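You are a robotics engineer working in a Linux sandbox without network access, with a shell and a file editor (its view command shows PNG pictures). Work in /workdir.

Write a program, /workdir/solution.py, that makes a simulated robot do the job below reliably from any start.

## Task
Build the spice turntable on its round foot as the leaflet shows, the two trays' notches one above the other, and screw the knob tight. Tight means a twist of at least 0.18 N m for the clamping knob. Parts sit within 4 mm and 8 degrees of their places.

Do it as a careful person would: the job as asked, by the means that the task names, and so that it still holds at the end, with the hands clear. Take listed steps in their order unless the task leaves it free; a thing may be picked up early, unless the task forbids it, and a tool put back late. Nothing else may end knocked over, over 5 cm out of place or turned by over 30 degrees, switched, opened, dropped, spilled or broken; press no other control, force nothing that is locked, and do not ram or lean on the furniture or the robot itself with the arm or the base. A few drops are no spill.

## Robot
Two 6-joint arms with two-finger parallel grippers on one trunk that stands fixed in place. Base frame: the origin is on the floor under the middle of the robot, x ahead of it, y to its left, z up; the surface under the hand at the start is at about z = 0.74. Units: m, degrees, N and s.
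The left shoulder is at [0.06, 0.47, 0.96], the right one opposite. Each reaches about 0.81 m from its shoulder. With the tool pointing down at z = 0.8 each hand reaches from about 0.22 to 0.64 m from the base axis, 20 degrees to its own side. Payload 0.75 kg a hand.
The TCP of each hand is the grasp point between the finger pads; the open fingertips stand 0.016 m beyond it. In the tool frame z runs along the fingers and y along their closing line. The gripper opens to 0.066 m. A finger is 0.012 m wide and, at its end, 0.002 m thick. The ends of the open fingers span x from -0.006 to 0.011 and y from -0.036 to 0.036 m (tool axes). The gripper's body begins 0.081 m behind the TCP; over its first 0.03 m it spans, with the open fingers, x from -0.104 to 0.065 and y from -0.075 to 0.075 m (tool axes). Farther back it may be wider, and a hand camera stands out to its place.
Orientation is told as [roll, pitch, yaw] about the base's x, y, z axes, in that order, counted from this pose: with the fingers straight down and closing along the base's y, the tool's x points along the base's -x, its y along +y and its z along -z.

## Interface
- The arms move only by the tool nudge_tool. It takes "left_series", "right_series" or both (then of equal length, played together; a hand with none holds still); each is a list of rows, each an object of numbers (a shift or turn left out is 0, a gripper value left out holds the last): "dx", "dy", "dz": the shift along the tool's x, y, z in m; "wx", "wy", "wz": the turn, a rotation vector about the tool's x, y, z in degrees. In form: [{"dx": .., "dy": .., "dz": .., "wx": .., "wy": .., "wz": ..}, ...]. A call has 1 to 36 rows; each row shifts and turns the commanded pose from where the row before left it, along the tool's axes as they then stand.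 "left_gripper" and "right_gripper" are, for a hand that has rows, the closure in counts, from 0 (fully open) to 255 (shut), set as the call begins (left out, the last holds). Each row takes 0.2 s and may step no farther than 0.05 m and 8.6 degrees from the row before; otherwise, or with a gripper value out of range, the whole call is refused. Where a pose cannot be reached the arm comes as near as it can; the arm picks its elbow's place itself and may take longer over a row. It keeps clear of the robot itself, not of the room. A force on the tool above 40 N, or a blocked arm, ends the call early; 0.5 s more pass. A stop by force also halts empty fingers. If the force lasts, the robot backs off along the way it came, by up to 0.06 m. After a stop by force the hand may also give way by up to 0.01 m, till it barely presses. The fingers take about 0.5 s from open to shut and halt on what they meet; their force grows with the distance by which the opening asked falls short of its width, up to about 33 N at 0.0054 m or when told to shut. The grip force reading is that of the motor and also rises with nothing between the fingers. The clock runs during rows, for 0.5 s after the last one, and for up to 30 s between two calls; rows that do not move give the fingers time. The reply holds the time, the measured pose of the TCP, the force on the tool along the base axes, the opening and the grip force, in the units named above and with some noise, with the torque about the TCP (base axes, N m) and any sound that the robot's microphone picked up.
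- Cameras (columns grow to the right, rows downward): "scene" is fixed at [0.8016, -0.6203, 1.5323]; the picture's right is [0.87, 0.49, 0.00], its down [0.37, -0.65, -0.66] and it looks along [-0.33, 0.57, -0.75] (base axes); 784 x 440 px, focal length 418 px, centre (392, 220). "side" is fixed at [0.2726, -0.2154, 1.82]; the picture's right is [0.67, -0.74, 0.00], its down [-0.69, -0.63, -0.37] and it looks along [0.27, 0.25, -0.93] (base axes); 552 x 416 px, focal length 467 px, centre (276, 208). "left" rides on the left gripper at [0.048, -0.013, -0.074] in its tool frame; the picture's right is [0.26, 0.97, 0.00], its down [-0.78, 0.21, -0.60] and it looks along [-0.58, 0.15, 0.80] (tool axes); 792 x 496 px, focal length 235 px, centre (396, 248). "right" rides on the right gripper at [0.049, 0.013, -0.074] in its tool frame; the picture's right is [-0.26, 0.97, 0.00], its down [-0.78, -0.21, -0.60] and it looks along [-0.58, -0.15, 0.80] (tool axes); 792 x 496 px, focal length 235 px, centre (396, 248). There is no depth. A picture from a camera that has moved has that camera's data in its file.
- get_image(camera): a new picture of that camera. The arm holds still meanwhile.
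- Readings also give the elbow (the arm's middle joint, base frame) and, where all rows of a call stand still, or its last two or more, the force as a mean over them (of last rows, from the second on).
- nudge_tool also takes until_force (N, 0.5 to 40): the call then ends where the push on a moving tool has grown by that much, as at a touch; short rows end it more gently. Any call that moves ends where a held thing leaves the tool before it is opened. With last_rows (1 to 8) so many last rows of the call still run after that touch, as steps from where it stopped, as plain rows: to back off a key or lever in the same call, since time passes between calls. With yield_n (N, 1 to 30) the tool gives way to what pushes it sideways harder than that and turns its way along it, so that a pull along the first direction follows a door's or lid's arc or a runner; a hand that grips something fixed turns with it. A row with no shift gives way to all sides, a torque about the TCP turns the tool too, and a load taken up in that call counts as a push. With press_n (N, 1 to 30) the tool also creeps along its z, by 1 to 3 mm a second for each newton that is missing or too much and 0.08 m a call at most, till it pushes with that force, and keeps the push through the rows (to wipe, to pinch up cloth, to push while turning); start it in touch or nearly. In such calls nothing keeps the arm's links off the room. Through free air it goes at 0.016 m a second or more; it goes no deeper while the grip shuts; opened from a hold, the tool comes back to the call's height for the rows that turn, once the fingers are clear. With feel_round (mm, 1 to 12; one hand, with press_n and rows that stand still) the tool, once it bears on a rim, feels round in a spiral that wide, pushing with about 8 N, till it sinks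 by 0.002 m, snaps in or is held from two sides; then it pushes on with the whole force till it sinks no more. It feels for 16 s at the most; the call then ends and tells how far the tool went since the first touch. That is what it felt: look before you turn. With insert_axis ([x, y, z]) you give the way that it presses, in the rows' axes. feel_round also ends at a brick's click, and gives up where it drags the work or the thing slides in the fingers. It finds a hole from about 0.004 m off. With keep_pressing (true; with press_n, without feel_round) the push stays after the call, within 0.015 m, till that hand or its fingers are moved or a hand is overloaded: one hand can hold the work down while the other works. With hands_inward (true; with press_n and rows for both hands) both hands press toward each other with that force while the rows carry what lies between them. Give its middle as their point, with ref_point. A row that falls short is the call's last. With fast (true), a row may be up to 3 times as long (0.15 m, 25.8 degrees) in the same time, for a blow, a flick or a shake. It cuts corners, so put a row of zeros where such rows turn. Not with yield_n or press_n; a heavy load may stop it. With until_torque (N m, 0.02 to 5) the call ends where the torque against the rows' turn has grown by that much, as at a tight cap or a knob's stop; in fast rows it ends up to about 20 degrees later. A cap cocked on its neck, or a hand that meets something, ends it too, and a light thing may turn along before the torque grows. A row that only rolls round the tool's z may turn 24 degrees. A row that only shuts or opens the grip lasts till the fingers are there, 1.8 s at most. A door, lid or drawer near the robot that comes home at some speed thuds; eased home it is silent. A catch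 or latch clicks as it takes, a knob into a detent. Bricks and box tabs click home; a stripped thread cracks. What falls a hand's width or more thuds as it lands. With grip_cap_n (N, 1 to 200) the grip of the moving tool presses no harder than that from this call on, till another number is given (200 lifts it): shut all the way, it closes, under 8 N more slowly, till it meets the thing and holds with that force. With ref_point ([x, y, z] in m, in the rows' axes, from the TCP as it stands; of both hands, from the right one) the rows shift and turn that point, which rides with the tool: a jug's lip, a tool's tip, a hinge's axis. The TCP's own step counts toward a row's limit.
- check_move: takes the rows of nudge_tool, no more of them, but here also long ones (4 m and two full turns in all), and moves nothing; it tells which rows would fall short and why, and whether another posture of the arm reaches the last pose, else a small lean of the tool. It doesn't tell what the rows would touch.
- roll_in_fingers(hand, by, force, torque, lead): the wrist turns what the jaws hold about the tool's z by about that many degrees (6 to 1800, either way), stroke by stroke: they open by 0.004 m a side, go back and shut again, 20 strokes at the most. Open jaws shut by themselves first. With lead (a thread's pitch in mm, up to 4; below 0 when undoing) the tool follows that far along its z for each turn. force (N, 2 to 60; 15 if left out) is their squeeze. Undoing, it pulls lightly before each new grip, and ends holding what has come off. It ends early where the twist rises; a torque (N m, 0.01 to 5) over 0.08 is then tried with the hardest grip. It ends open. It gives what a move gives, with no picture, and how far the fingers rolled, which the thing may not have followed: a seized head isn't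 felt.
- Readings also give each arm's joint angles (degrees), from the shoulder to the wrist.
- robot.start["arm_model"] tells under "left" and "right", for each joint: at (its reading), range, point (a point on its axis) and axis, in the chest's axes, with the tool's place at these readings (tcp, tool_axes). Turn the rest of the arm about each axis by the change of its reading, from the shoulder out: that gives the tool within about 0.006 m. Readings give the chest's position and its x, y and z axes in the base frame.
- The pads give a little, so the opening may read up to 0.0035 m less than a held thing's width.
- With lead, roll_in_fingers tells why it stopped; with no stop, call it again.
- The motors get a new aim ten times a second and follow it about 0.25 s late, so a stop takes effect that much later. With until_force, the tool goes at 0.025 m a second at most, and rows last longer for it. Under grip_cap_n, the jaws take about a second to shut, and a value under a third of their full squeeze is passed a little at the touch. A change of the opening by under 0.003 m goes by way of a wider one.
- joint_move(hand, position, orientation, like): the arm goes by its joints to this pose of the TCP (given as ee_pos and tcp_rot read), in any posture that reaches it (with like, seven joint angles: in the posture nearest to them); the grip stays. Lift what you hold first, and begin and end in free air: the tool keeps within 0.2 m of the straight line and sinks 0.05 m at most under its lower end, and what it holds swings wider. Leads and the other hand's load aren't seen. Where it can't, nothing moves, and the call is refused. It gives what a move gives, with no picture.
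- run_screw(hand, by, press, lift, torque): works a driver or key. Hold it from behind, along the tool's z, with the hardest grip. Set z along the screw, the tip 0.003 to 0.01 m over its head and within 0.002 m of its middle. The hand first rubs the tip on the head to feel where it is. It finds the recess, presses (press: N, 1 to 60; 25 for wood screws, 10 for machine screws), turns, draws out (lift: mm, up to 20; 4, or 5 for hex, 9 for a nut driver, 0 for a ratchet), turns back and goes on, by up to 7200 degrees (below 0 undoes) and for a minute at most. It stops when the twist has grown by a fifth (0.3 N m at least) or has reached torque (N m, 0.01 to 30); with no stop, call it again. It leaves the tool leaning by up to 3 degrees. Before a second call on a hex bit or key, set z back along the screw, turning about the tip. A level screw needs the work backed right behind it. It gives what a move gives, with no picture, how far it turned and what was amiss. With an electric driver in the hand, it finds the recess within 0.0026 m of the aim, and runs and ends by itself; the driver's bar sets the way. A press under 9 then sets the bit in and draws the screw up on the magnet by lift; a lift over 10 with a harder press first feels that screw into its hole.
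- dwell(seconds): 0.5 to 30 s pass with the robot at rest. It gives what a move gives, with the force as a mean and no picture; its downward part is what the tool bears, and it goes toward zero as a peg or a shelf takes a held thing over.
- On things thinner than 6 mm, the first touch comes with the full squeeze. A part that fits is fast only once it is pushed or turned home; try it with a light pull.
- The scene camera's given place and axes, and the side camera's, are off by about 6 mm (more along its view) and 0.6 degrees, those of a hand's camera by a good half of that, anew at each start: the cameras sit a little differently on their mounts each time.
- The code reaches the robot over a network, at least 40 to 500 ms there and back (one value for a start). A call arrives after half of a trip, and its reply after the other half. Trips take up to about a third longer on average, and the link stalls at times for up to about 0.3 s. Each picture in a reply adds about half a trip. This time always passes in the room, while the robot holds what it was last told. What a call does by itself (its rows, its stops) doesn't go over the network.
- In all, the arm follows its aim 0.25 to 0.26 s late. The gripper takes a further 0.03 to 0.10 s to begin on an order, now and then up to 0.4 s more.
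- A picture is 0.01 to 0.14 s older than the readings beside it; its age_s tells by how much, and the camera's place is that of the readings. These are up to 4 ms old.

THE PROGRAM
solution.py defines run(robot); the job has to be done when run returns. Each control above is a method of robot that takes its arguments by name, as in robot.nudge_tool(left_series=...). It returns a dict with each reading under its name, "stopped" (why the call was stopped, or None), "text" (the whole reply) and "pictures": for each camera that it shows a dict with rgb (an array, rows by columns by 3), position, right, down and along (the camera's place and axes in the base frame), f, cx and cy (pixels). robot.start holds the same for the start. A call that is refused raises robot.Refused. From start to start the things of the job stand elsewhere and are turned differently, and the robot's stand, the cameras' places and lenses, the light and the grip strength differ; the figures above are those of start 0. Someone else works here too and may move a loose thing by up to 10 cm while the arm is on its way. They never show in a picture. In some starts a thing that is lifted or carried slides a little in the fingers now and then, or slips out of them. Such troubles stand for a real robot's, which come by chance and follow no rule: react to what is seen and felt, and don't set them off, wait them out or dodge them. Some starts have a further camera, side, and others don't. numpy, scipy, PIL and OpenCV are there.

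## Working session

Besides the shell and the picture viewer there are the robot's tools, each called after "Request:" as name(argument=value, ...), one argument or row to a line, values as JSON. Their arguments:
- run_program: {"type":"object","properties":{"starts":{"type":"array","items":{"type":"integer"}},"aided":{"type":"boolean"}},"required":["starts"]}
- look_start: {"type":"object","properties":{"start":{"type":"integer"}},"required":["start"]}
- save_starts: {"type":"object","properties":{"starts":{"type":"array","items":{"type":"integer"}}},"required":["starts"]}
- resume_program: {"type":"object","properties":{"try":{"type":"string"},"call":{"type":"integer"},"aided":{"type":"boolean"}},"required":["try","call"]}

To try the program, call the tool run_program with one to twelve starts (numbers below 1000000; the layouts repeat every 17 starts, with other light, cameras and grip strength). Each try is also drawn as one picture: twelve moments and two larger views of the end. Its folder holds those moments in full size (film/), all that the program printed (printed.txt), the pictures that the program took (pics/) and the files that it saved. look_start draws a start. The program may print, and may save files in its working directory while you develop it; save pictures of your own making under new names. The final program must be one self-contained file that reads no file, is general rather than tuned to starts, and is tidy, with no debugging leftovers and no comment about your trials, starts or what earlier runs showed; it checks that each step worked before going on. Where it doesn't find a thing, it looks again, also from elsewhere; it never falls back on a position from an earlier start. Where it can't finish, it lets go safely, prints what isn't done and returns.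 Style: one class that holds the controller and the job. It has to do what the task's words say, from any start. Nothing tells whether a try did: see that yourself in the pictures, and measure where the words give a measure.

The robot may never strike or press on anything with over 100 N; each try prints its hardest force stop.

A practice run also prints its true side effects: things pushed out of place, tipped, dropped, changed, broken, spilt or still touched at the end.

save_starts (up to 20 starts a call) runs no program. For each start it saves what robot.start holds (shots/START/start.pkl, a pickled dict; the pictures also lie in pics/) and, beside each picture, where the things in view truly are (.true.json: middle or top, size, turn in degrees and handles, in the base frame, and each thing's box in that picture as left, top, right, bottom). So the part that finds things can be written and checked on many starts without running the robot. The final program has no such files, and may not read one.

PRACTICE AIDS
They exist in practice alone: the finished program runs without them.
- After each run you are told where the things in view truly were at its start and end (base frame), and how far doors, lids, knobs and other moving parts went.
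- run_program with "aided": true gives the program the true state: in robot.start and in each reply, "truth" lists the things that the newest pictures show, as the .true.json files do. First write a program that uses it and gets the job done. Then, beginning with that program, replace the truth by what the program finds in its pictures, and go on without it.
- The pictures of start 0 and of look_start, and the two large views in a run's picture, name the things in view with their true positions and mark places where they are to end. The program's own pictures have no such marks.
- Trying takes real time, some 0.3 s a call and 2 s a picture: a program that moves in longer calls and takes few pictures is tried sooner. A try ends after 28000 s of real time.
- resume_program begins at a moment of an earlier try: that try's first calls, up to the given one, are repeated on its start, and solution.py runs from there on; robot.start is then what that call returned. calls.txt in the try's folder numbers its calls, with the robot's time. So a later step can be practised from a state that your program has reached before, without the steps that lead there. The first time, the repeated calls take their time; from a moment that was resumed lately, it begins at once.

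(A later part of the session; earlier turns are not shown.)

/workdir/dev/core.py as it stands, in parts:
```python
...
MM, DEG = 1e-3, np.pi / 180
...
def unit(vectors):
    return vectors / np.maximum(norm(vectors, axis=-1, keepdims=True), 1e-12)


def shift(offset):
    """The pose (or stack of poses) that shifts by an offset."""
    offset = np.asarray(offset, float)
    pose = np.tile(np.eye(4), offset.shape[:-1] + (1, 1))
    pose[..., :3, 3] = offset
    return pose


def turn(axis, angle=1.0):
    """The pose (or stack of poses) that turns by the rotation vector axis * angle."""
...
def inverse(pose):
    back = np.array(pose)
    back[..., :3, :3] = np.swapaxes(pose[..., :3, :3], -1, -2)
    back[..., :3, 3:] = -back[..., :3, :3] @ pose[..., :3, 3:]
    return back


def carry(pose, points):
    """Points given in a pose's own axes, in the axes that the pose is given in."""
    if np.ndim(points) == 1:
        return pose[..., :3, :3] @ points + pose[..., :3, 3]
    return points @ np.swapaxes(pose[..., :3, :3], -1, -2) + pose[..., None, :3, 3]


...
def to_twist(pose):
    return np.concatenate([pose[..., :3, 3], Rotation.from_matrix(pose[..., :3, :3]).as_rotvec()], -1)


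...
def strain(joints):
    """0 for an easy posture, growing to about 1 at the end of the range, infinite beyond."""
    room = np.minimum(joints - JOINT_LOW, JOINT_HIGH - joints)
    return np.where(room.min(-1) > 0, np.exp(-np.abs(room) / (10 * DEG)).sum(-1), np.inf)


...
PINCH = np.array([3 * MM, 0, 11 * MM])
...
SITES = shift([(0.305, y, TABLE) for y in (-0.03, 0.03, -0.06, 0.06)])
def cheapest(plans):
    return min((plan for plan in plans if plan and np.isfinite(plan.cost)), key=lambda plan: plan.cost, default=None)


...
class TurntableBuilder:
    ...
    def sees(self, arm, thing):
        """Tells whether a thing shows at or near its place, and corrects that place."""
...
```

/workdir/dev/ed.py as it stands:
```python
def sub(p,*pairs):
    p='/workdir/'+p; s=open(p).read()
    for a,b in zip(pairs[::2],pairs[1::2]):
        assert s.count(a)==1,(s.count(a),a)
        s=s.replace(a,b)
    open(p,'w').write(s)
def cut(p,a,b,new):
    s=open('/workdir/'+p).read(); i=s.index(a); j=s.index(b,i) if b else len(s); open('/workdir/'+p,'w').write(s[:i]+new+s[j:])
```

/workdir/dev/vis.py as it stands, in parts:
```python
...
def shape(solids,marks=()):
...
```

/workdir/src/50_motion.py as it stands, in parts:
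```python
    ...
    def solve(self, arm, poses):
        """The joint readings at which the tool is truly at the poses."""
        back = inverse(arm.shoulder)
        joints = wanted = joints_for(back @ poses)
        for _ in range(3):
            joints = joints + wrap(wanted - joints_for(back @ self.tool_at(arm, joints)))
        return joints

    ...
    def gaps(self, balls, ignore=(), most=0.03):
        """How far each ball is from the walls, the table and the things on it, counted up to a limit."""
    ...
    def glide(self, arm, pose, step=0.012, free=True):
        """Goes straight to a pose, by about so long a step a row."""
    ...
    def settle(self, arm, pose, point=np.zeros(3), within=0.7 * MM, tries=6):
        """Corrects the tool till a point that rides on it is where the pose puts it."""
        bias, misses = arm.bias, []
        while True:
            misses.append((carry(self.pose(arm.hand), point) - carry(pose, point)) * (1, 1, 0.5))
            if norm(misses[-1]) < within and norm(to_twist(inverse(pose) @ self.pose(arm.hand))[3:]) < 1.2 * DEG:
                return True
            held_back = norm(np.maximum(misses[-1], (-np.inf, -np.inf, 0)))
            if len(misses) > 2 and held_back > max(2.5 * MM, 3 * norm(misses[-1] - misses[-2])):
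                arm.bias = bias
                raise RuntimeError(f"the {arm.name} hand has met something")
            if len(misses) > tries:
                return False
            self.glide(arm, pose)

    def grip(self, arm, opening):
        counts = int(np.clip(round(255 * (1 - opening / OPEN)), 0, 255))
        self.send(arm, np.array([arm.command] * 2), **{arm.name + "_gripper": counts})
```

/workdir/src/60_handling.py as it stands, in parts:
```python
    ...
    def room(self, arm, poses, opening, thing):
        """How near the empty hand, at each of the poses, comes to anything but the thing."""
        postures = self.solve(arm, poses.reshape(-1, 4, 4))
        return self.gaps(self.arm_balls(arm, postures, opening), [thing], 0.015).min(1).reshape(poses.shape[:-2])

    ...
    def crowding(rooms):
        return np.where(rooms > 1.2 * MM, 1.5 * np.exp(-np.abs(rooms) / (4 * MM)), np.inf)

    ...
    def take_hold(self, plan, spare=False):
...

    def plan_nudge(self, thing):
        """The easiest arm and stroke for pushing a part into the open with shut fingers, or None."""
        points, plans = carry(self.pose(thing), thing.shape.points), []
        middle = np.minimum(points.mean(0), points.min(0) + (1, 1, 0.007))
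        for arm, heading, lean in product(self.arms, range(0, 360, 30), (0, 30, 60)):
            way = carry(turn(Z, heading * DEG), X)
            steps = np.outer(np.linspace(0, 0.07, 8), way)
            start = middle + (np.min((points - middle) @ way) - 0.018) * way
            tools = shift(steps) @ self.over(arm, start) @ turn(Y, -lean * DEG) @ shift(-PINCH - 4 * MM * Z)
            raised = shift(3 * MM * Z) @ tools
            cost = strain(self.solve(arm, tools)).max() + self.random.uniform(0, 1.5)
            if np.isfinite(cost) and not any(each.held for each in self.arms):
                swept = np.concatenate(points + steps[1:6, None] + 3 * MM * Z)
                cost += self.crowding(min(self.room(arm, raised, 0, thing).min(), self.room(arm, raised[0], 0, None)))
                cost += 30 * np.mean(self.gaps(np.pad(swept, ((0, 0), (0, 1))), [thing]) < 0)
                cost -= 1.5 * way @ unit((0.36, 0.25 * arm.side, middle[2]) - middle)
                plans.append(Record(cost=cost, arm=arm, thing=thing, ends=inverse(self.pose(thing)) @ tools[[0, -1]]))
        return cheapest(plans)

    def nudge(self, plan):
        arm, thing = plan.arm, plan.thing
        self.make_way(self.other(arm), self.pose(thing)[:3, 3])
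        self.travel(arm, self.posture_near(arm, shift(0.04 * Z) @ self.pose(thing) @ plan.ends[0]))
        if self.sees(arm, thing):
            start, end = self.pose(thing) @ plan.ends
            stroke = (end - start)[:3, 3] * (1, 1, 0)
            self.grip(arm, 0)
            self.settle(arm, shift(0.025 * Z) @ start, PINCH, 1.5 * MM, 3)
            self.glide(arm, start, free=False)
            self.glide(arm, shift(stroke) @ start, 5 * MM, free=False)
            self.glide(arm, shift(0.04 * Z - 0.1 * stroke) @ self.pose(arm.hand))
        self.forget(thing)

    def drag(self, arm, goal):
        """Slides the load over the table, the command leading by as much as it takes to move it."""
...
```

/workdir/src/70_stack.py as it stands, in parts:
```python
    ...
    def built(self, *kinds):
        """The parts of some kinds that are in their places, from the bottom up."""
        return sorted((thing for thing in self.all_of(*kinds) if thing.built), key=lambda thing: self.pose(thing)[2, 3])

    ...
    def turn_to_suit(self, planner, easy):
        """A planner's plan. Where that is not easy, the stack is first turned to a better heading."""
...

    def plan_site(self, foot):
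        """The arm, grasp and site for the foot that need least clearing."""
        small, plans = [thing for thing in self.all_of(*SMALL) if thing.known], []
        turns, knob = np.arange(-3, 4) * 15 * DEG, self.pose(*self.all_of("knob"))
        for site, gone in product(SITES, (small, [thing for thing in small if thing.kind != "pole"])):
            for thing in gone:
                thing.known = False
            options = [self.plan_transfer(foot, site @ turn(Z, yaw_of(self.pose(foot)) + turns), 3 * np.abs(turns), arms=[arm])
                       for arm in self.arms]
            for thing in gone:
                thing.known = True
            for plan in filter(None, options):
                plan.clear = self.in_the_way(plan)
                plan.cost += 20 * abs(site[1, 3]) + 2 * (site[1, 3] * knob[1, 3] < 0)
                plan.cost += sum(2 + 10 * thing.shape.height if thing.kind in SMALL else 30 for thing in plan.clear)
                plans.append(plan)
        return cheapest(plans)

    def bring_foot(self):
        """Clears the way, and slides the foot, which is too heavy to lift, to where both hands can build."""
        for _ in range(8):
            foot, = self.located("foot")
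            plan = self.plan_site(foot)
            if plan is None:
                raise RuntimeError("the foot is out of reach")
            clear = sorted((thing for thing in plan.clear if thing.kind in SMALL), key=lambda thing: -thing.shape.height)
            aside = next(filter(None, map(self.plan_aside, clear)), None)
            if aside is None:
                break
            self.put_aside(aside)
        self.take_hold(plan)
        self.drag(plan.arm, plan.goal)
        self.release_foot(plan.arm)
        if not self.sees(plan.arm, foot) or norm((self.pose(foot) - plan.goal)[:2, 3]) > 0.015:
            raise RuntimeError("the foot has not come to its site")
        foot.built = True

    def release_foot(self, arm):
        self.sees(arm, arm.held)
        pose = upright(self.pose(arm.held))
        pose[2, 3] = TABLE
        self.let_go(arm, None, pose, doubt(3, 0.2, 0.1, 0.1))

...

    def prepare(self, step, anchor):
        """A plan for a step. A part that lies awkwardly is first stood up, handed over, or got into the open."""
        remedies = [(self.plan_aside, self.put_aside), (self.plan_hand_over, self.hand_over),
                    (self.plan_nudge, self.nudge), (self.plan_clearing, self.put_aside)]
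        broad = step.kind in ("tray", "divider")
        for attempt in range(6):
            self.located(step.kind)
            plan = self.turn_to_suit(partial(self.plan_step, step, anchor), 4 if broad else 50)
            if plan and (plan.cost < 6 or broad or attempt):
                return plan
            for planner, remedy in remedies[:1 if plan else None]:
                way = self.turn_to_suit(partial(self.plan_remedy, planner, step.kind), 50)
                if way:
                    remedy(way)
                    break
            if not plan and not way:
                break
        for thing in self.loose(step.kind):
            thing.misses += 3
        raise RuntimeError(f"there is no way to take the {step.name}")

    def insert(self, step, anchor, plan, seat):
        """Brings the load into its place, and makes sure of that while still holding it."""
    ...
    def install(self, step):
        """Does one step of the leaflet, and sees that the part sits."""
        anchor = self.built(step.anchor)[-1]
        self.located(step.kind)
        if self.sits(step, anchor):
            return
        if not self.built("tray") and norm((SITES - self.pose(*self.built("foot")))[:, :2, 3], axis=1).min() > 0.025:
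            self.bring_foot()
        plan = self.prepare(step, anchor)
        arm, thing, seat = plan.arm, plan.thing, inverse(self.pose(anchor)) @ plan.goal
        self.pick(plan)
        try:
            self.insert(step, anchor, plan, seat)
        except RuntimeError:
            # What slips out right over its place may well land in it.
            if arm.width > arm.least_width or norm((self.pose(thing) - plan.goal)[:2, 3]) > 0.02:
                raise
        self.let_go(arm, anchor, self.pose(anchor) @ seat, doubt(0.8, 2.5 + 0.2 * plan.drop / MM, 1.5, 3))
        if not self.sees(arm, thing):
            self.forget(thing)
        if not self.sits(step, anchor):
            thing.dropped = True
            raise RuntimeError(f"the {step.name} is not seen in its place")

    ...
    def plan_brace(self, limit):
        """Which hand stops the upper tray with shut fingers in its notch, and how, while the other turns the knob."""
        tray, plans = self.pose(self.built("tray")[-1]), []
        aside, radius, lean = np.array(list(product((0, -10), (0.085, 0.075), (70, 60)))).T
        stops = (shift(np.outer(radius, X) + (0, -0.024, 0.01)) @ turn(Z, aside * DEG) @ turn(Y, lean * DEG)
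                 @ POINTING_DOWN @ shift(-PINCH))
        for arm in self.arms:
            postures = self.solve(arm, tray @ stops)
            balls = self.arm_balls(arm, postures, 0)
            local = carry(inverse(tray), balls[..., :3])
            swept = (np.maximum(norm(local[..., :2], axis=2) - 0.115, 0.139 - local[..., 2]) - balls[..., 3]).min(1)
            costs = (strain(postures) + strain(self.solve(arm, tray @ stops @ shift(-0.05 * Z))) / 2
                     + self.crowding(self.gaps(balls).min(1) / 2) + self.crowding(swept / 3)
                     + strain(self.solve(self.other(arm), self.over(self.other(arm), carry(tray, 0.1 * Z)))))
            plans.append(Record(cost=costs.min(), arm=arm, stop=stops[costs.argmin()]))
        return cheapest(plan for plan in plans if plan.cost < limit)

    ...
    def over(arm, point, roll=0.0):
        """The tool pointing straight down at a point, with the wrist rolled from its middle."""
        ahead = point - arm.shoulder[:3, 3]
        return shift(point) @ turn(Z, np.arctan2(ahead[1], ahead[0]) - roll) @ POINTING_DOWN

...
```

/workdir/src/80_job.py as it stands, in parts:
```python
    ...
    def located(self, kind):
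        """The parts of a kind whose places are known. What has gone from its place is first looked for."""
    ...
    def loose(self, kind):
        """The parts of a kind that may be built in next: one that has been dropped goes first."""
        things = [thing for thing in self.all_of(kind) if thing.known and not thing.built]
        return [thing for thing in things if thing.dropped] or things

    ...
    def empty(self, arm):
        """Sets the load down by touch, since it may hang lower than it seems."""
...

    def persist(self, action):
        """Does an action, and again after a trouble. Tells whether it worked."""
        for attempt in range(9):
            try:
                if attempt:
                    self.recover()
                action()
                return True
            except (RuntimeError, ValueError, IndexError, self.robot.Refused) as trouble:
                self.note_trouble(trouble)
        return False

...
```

```bash
cd /workdir && ./l 037_start64 28 75 | grep -v offer;  ./l 037_start37 85 125 | grep -v "offer\|look"
```

```text
[29] move r 20 by [154.8 -63.8 -22.9] err [-2.9 3.3 1.7] 0.2 F [-4.2 -1.3 0.6] w 65.9
[31] move r 20 by [-153.5 65 21.5] err [-0 -2.4 1.5] 0.2 F [2 1.4 -1.8] w 65.9
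[33] move r 20 by [158.2 -65.6 -24.9] err [-1.7 2.3 1] 0.4 F [-3.7 -1.5 1.5] w 65.9
[36] ## study 111111111111111111 righ:e2 left: leaf:e20 tray:e2 tray:e2 foot:e2 divi:e3 divi:e4 divi:e2 divi:e2 pole:e2 supp:e2 supp:e3 tube:e2 bear:e3 coll:e2 knob:e2
[36] # aside support
[36] # take support left cost 0.6 lean 25 drop 0.0 [0.43 0.01 0.74]
[37] move r 16 by [-264.9 -189.1 195.8] err [1.3 1 -3.3] 0.8 F [2.2 0.5 1.9] w 65.9
[39] move l 19 by [72.5 -359.9 -206.7] err [2.3 4.7 2.7] 0.3 F [-1.7 2.7 0.7] w 65.9
[40] look left 13 divi2
[40] fit support 80 [80] [-0 -0 -0 0 0 0]
[41] move l 4 by [8.9 -14 -43.2] err [0.3 1 0.5] 0.4 F [-0.6 3.3 0.8] w 65.9
[42] look left 14 
[42] fit support 82 [82] [-0 -0 -0 0 0 -0]
[43] move l 3 by [10.5 -7.3 -27.9] err [1.4 2.8 0.8] 0.1 F [-2.2 3.2 0.7] w 65.9
[44] move l 1 by [-1.4 -2.8 -0.8] err [1.9 -0.2 0.8] 0.1 F [-2.4 2.3 1.8] w 65.9
[45] move l 1 by [-1.9 0.2 -0.8] err [0.4 0.3 -0.6] 0.1 F [3.1 -3.8 -1.7] w 65.9
[47] move l 4 by [-0 -0 30] err [-0.9 -0.1 -1.2] 0.2 F [-1.1 0.5 -3.1] w 46.5
[48] look left 11 
[48] fit support 79 [79] [1.6 0.4 0.4 -0.8 -0 -1.7]
[48] # lifted support True e3 T 0
[49] move l 21 by [-158.8 282.7 16.6] err [-0.6 -3.7 -0.4] 0.6 F [1.9 -0.5 -2.4] w 46.5
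[50] look left 9 divi38
[50] fit support 86 [86] [1.7 0.5 0.5 -0.3 -0 -1.8]
[51] move l 4 by [8.7 -1.7 -36.1] err [1.1 -1.8 0.3] 0.6 F [-2 0.8 1] w 46.5
[52] move l 1 by [-1.1 1.8 -0.3] err [0.8 -2.3 0.1] 0.3 F [-0.5 -0.6 0] w 46.5
[52] ### TROUBLE the left hand has met something ['bring_foot', 'put_aside', 'put_aside', 'settle']
[53] push l 1 by [0 0 0] err [0.2 -1.5 0.2] 0.5 F [0.2 1 -0.3] w 46.5
[54] push r 1 by [0 -0 0] err [0.2 0 0] 0.1 F [0.9 1.2 0.2] w 65.9
[55] move l 4 by [0 -0 30] err [0 -1.4 -1.6] 0.5 F [-0.1 0.5 -2.7] w 46.5
[56] look left 9 divi43
[56] fit support 85 [83] [1.8 0.5 0.6 -0.5 0.1 -1.8]
[56] # lifted support True e4t1 T 1
[56] ### TROUBLE the foot is out of reach ['bring_foot']
[57] push l 1 by [-0 -0 0] err [0.2 -0.2 0.7] 0.2 F [0.2 0.8 -0.7] w 46.5
[58] push r 1 by [0 -0 0] err [-0 -0 0] 0.0 F [0.1 -0.2 -0.9] w 65.9
[59] move l 4 by [0 0 30] err [0 -0.4 1.2] 0.4 F [0.1 0.3 -2] w 46.5
[60] look left 8 
[60] fit support 85 [84] [1.7 0.4 0.5 -0.2 -0 -1.7]
[60] # lifted support True e3t1 T 1
[60] ### TROUBLE the foot is out of reach ['bring_foot']
[61] push l 1 by [0 -0 -0] err [0.2 -0.3 0.5] 0.1 F [-0.1 -0.6 0.3] w 46.5
[62] push r 1 by [-0 0 -0] err [-0 -0 0] 0.0 F [0 0.3 0.6] w 65.9
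[63] move l 4 by [0 0 30] err [-0.7 0.9 -1.1] 0.3 F [0.2 0.1 -1.6] w 46.5
[64] look left 8 
[64] fit support 83 [82] [1.7 0.5 0.6 -0.4 -0.1 -1.7]
[64] # lifted support True e4t1 T 1
[65] move l 5 by [-0.3 -25.4 -50] err [-0.2 -0.3 1.5] 0.1 F [-2.4 1.6 1.6] w 46.5
[66] move l 1 by [0.2 0.3 -1.5] err [1.5 -1.2 1.1] 0.4 F [-0.2 -0.1 0.1] w 46.5
[67] push l 1 by [-1.5 1.2 -9.1] err [-1.2 -0.4 0.6] 0.4 F [0.7 -0.6 0.3] w 46.5
[68] push l 1 by [1.2 0.4 -8.6] err [-1.3 0.2 0.3] 0.4 F [0.2 -0.4 0.9] w 46.5
[69] push l 1 by [1.3 -0.2 -8.3] err [-1.5 0.6 0.3] 0.4 F [1.8 -0.5 1.1] w 46.5
[70] push l 1 by [1.5 -0.6 -8.3] err [-1 1.1 -0.3] 0.5 F [-0.8 -0.5 0.6] w 46.5
[71] push l 1 by [1 -1.1 -7.7] err [-1.6 1 0.7] 0.4 F [0.6 -0.4 0.9] w 46.5
[72] push l 1 by [1.6 -1 -8.7] err [-0.1 0.1 0.4] 0.4 F [-1.9 1.1 1.8] w 46.5
[73] push l 1 by [-0 0 0] err [0.2 -0.1 -0.2] 0.0 F [1 0.4 -0.3] w 46.5
[75] move l 3 by [8.9 11.6 31.8] err [-1.1 0.3 1.8] 0.4 F [-1.3 0.1 -1.8] w 65.9
[86] push l 4 by [-34.1 -29.2 3.5] err [24.1 32.3 -3.6] 3.7 F [12 -1.3 -2.4] w 56.9
[87] push l 4 by [-40.4 -37.2 3.7] err [30 36.9 -3.4] 4.4 F [12.5 1 -2] w 56.7
[88] push l 4 by [-47.9 -42.8 3.6] err [30.8 37.4 -3.6] 4.5 F [10.8 1.5 -0.8] w 56.4
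[89] push l 4 by [-47.1 -42.3 3.9] err [32.9 40.4 -3.8] 5.1 F [11.2 1.5 -2.6] w 56.2
[90] push l 4 by [-49.2 -45.6 4.2] err [33.2 39.3 -4.1] 5.0 F [8.7 3 -0.7] w 56.2
[91] push l 4 by [-48.6 -43 4.4] err [34.2 40.7 -4.7] 5.3 F [9.7 3.4 -0.3] w 56.2
[92] push l 4 by [-49.5 -44.6 5] err [36.7 41.4 -5] 5.6 F [9.2 2.8 -0.5] w 55.9
[93] push l 4 by [-52.6 -45.2 5.2] err [37.9 40.9 -4.9] 5.8 F [7.4 3.6 0.9] w 55.9
[94] push l 4 by [-53.5 -44.1 5] err [38.4 39.4 -5.3] 5.8 F [11.2 0.6 -2.8] w 55.9
[95] push l 4 by [-53.6 -41.8 5.4] err [33 34.1 -5.1] 4.9 F [11 0.1 -1.8] w 55.9
[96] push l 4 by [-45.6 -34.7 5.1] err [33.3 34.4 -5.2] 5.0 F [10.4 0.1 -0.6] w 55.9
[97] push l 4 by [-46.6 -35.9 5.2] err [34.6 33.9 -5.4] 5.0 F [9.9 2 -1.1] w 55.9
[98] push l 4 by [-48.8 -35.7 5.4] err [31.1 28.2 -5.2] 4.6 F [8.9 1.3 -0.2] w 55.9
[99] push l 4 by [-43.7 -28.2 5.2] err [31.9 28.1 -5.3] 4.8 F [9.7 -0.8 -0.7] w 55.9
[100] push l 4 by [-45.6 -29.2 5.2] err [28.6 25.8 -5.1] 4.4 F [7.5 2.8 0.3] w 55.9
[101] push l 4 by [-41.2 -26.8 5] err [32.1 26.8 -5] 4.6 F [10.2 -0.5 -1] w 55.9
[102] push l 4 by [-46.8 -28.8 5] err [34.6 27.6 -5] 4.8 F [10 2.5 -0.3] w 55.9
[103] push l 4 by [-50.1 -30.4 5] err [32.9 25.6 -5] 4.7 F [8 2.8 0] w 55.9
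[104] push l 4 by [-47.1 -27.6 5] err [36.3 25.7 -5] 4.8 F [10.5 -0.8 -5.4] w 55.9
[105] push l 4 by [-51.9 -28 5.1] err [32.5 20.5 -5.2] 4.0 F [7.9 1 -1] w 55.9
[106] push l 4 by [-45.8 -21.2 5.2] err [33.4 20.8 -5.1] 4.2 F [10.2 -0.6 -3.9] w 55.9
[107] push l 4 by [-47.4 -22.5 5.1] err [35.3 21.5 -5] 4.7 F [9.1 3.2 -0.6] w 55.9
[108] push l 4 by [-50.2 -23.9 5.1] err [37.8 22.1 -5.2] 4.9 F [9.2 2.7 0.1] w 55.9
[109] push l 4 by [-53.5 -24.9 5.2] err [32.2 19 -5.1] 4.2 F [8.8 0 -0.1] w 55.9
 !! 110 nudge_tool None ["left hand out of reach, approached as far as the arm can: row 3 (row 3: the arm would meet the robot's body; short by 0.006 m and 1.0 degrees)"]
[111] ### TROUBLE the left arm has fallen short ['bring_foot', 'drag', 'guide', 'drive', 'drive', 'play', 'play', 'send', 'send']
[112] push l 1 by [0 0 0] err [-0.5 0.6 -0.1] 0.2 F [4.4 -10.6 -0.5] w 55.9
[113] push r 1 by [0 0 0] err [0 -0 0.1] 0.1 F [0.9 0.1 -1] w 65.8
[114] fit foot 76 [76] [0.4 -0.8 3.1 0.7 0.4 0.8]
[116] move l 3 by [-7.5 27.7 20] err [-2.9 5.4 -3.4] 1.0 F [1.1 -1.8 -1.9] w 66.0
[116] # take foot right cost 1.0 lean 15 drop 0.0 [0.31 -0.03 0.74]
[117] move l 27 by [44.1 384.6 250.1] err [-2.8 -3.6 0.4] 0.7 F [-0.5 -0.3 0] w 66.0
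[119] move r 18 by [-32.6 348.9 -196.1] err [1.2 -2.5 4.1] 0.2 F [-1 -2.5 -0.2] w 65.8
[120] fit foot 90 [89] [0 -0 0 0 0 -0.1]
[121] move r 4 by [3.4 13.4 -43.8] err [1.2 -2.8 0.6] 0.5 F [-1.5 -2.3 0.6] w 65.8
[122] move r 1 by [-1.2 2.8 -0.6] err [0.5 0.5 -0.3] 0.4 F [-2.7 -3.1 0.7] w 65.8
[123] fit foot 87 [87] [-0 0 0 -0 -0 0.1]
[124] move r 3 by [-0.4 7.7 -28.4] err [0.6 1.1 1.4] 0.3 F [-1 -2.7 0.8] w 65.8
[125] move r 1 by [-0.6 -1.1 -1.4] err [-0 -0.4 -1.1] 0.2 F [1.3 3.1 -1.5] w 65.8
```

```bash
cd /workdir && export OMP_NUM_THREADS=1 && python3 - <<'E'
import sys; sys.path.insert(0,'dev')
from ed import *
cut('src/60_handling.py','    def plan_nudge','    def nudge','''    def plan_nudge(self, thing):
        """The easiest stroke of shut fingers that pushes a part into the open, or draws a tray by its rim, or None."""
        pose, plans = self.pose(thing), []
        points = carry(pose, thing.shape.points)
        middle = np.minimum(points.mean(0), points.min(0) + (1, 1, 0.007))
        for arm, heading, lean in product(self.arms, range(0, 360, 20), (0, 20, 40, 60)):
            way, ahead = carry(turn(Z, heading * DEG), X), (middle - arm.shoulder[:3, 3]) * (1, 1, 0)
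            steps = np.outer(np.linspace(0, 0.08, 9), way)
            if thing.kind == "tray":
                start = carry(pose, 0.075 * way @ pose[:3, :3] * (1, 1, 0) + 0.012 * Z)
            else:
                start = middle + (np.min((points - middle) @ way) - 0.018) * way
            tools = shift(steps) @ self.over(arm, start) @ turn(Y, -lean * DEG) @ shift(-PINCH - 4 * MM * Z)
            raised = shift(3 * MM * Z) @ tools
            cost = strain(self.solve(arm, tools)).max() + self.random.uniform(0, 1)
            if (np.isfinite(cost) and norm(ahead + 0.05 * way) < max(0.55, norm(ahead) - 0.02)
                    and self.room(arm, tools, 0, None).min() < 0 and not any(each.held for each in self.arms)):
                swept = np.concatenate(points + steps[1:7, None] + 3 * MM * Z)
                cost += self.crowding(min(self.room(arm, raised, 0, thing).min(), self.room(arm, raised[0], 0, None)))
                cost += 60 * np.mean(self.gaps(np.pad(swept, ((0, 0), (0, 1))), [thing]) < 0)
                cost -= 2 * way @ unit((0.36, 0.25 * arm.side, middle[2]) - middle)
                plans.append(Record(cost=cost, arm=arm, thing=thing, ends=inverse(pose) @ tools[[0, -1]]))
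        return cheapest(plans)

''')
cut('src/70_stack.py','    def prepare','        for thing in self.loose(step.kind):\n            thing.misses += 3','''    def prepare(self, step, anchor):
        """A plan for a step. A part that lies awkwardly is first stood up, handed over, or got into the open."""
        aside, nudge = (self.plan_aside, self.put_aside), (self.plan_nudge, self.nudge)
        remedies = [aside, (self.plan_hand_over, self.hand_over), nudge, (self.plan_clearing, self.put_aside)]
        fair, mild = {"tray": (4, nudge), "divider": (np.inf, None)}.get(step.kind, (6, aside))
        for attempt in range(6):
            self.located(step.kind)
            plan = self.turn_to_suit(partial(self.plan_step, step, anchor), 4 if step.kind in ("tray", "divider") else 50)
            if plan and (plan.cost < fair or attempt):
                return plan
            for planner, remedy in [mild] if plan else remedies:
                way = self.turn_to_suit(partial(self.plan_remedy, planner, step.kind), 50)
                if way:
                    remedy(way)
                    break
            if not plan and not way:
                break
''')
sub('src/70_stack.py','''        for _ in range(8):
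            foot, = self.located("foot")
''','''        self.free_hands()
        for _ in range(8):
            foot, = self.located("foot")
''',
'''        self.take_hold(plan)
        self.drag(plan.arm, plan.goal)
        self.release_foot(plan.arm)
        if not self.sees(plan.arm, foot) or norm((self.pose(foot) - plan.goal)[:2, 3]) > 0.015:
            raise RuntimeError("the foot has not come to its site")
''','''        if not self.is_at(foot, plan.goal):
            self.take_hold(plan)
            self.drag(plan.arm, plan.goal)
            self.release_foot(plan.arm)
            if not self.sees(plan.arm, foot) or not self.is_at(foot, plan.goal):
                raise RuntimeError("the foot has not come to its site")
''',
'''    def plan_site(self, foot):''','''    def is_at(self, foot, site, within=0.015):
        return norm((self.pose(foot) - site)[:2, 3] * (1, 0.6)) < within

    def plan_site(self, foot):''',
'''2 * (site[1, 3] * knob[1, 3] < 0)
''','''2 * (site[1, 3] * knob[1, 3] < 0) - 2 * self.is_at(foot, site)
''',
'''        anchor = self.built(step.anchor)[-1]
        self.located''','''        anchor, (foot,) = self.built(step.anchor)[-1], self.built("foot")
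        self.free_hands(keep=step.kind)
        self.located''',
'norm((SITES - self.pose(*self.built("foot")))[:, :2, 3], axis=1).min() > 0.025','not any(self.is_at(foot, site, 0.025) for site in SITES)')
sub('src/80_job.py','''    def persist''','''    def free_hands(self, keep=None):
        for arm in self.arms:
            if arm.held and arm.held.kind != keep:
                self.empty(arm)

    def persist''',
'''        for arm in self.arms:
            if arm.held:
                self.empty(arm)
''','''        self.free_hands()
''')
cut('src/50_motion.py','        bias, misses = arm.bias, []','    def grip','''        bias, last, stalled = arm.bias, np.ones(3), 0
        for attempt in range(tries + 1):
            miss = (carry(self.pose(arm.hand), point) - carry(pose, point)) * (1, 1, 0.5)
            if norm(miss) < within and norm(to_twist(inverse(pose) @ self.pose(arm.hand))[3:]) < 1.2 * DEG:
                return True
            held_back = norm(np.maximum(miss, (-np.inf, -np.inf, 0)))
            stalled, last = (stalled + held_back) * (held_back > max(2.2 * MM, 3 * norm(miss - last))), miss
            if stalled > 6 * MM:
                arm.bias = bias
                raise RuntimeError(f"the {arm.name} hand has met something")
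            if attempt < tries:
                self.glide(arm, pose)
        return False

''')
E
./build.sh; for s in 51 37 58 64 65; do ./g 037_start$s 'seat (lower tray|upper tray|collar|pole)|# spin|lined tray' | cut -c1-110; python3 dev/tr.py 037_start$s tray,pole 300 720 | grep " 951" | grep " 841" | awk 'NR%14==1' | sed 's/\[[-0-9]* [-0-9]* /[/g'; done
```

```text
--- 037_start51
[193 385s] ## seat pole pole[0 0 877]y-116.0t0
[242 494s] # lined tray vision error [-0 0.1 0.7 0.9]
[251 510s] ## seat lower tray tray[0 0 841]y-26.0t0
[403 774s] # lined tray vision error [-0.7 -0.4 0.3 -0]
[412 787s] ## seat upper tray tray[0 0 841]y-26.0t0 tray[0 0 951]y-26.0t0
[518 966s] ## seat collar coll[0 0 970]y-26.0t0
405 780 pole[877]y-116t0 tray[841]y-26t0 tray[951]y-26t0
570 1068 pole[877]y-124t1 tray[841]y-34t1 tray[951]y-34t2
593 1106 pole[877]y-129t0 tray[841]y-39t0 tray[951]y-36t0
614 1139 pole[877]y-131t1 tray[841]y-41t1 tray[951]y-37t1
632 0 pole[877]y-130t1 tray[841]y-41t1 tray[951]y-37t1
654 1203 pole[877]y-131t1 tray[841]y-41t1 tray[951]y-38t1
--- 037_start37
[192 386s] ## seat pole pole[0 -1 877]y-149.0t0
[247 503s] # lined tray vision error [-0.2 -0.4 0 -0.1]
[256 518s] ## seat lower tray tray[0 0 841]y122.0t0
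[416 763s] # lined tray vision error [0.3 -1.1 0.8 0.6]
[425 778s] ## seat upper tray tray[0 0 841]y122.0t0 tray[1 0 951]y121.0t0
[570 1027s] ## seat collar coll[0 -1 971]y31.0t5
418 772 pole[877]y-148t0 tray[841]y122t0 tray[951]y121t0
597 1080 pole[877]y-152t0 tray[841]y119t0 tray[951]y118t1
638 1149 pole[877]y-164t0 tray[841]y107t0 tray[951]y110t0
658 1180 pole[877]y-164t0 tray[841]y107t0 tray[951]y110t0
678 1210 pole[877]y-165t1 tray[841]y105t1 tray[951]y108t1
699 0 pole[877]y-165t1 tray[841]y105t1 tray[951]y108t1
--- 037_start58
[190 363s] ## seat pole pole[0 0 877]y-161.0t0
[243 469s] # lined tray vision error [-0.8 0.4 0.3 0.2]
[252 484s] ## seat lower tray tray[1 0 841]y20.0t0
[413 750s] # lined tray vision error [-0.2 0.2 0.3 -1.2]
[422 765s] ## seat upper tray tray[0 0 951]y21.0t0 tray[1 0 841]y20.0t0
[520 929s] ## seat collar coll[0 0 971]y-70.0t5
[520 929s] # spin -80
415 757 pole[877]y-160t0 tray[951]y21t1 tray[841]y20t0
533 958 pole[877]y123t1 tray[951]y-54t1 tray[841]y-54t1
592 1069 pole[877]y110t1 tray[951]y-67t1 tray[841]y-68t1
614 1105 pole[877]y110t0 tray[951]y-66t0 tray[841]y-67t0
645 1153 pole[877]y110t1 tray[951]y-66t1 tray[841]y-68t1
663 1182 pole[877]y110t0 tray[951]y-66t1 tray[841]y-68t0
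--- 037_start64
[206 365s] ## seat pole pole[0 0 877]y-148.0t0
[260 463s] # lined tray vision error [0.2 0.7 0.1 -0.1]
[269 477s] ## seat lower tray tray[1 0 841]y32.0t0
[402 656s] # spin 80
[442 722s] # lined tray vision error [-0 0.4 0.6 -0.8]
[451 734s] ## seat upper tray tray[0 0 951]y108.0t0 tray[1 0 841]y105.0t0
[557 883s] ## seat collar coll[0 0 970]y108.0t0
444 728 pole[877]y-72t0 tray[951]y108t0 tray[841]y105t0
583 930 pole[877]y-73t0 tray[951]y106t0 tray[841]y104t0
630 999 pole[877]y-88t1 tray[951]y94t1 tray[841]y89t1
660 1039 pole[877]y-89t0 tray[951]y95t0 tray[841]y89t0
686 1073 pole[877]y-88t0 tray[951]y95t0 tray[841]y89t0
708 1101 pole[877]y-90t1 tray[951]y93t1 tray[841]y87t1
--- 037_start65
[132 296s] ## seat pole pole[0 0 877]y105.0t0
[178 398s] # lined tray vision error [-0.7 -0.2 0.2 0.2]
[187 414s] ## seat lower tray tray[0 0 841]y104.0t0
[328 640s] # spin 40
[365 707s] # lined tray vision error [0.1 0.2 0.4 0.2]
[374 720s] ## seat upper tray tray[0 -1 841]y138.0t0 tray[0 -1 951]y140.0t0
[477 901s] ## seat collar coll[0 -2 970]y-39.0t0
[477 901s] # spin 160
367 713 pole[877]y141t0 tray[841]y138t0 tray[951]y140t0
491 940 pole[877]y-63t0 tray[841]y-67t0 tray[951]y-65t0
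553 1062 pole[877]y-79t0 tray[841]y-82t0 tray[951]y-76t0
575 1097 pole[877]y-81t1 tray[841]y-84t1 tray[951]y-78t1
591 1123 pole[877]y-81t1 tray[841]y-84t1 tray[951]y-77t1
613 1158 pole[877]y-80t1 tray[841]y-83t1 tray[951]y-77t1
631 1185 pole[877]y-80t0 tray[841]y-83t1 tray[951]y-76t1
```

```bash
cd /workdir && ls && wc -l src/*.py && cat build.sh && cat solution.py
```

```text
build.sh
dev
g
l
m
o
pics
runs
shots
solution.py
src
start0
tools_truth.py
v
   167 src/10_geometry.py
   227 src/20_shapes.py
   117 src/30_image.py
   134 src/32_search.py
    89 src/35_tables.py
   231 src/40_filter.py
    93 src/45_look.py
   216 src/47_find.py
   231 src/50_motion.py
   321 src/60_handling.py
   370 src/70_stack.py
   116 src/80_job.py
  2312 total
#!/bin/bash
cd /workdir; cat src/*.py > dev/core.py
import sys;sys.path.insert(0,'/workdir/dev')
from harness import *
def run(robot): main(robot,most_troubles=14)
```

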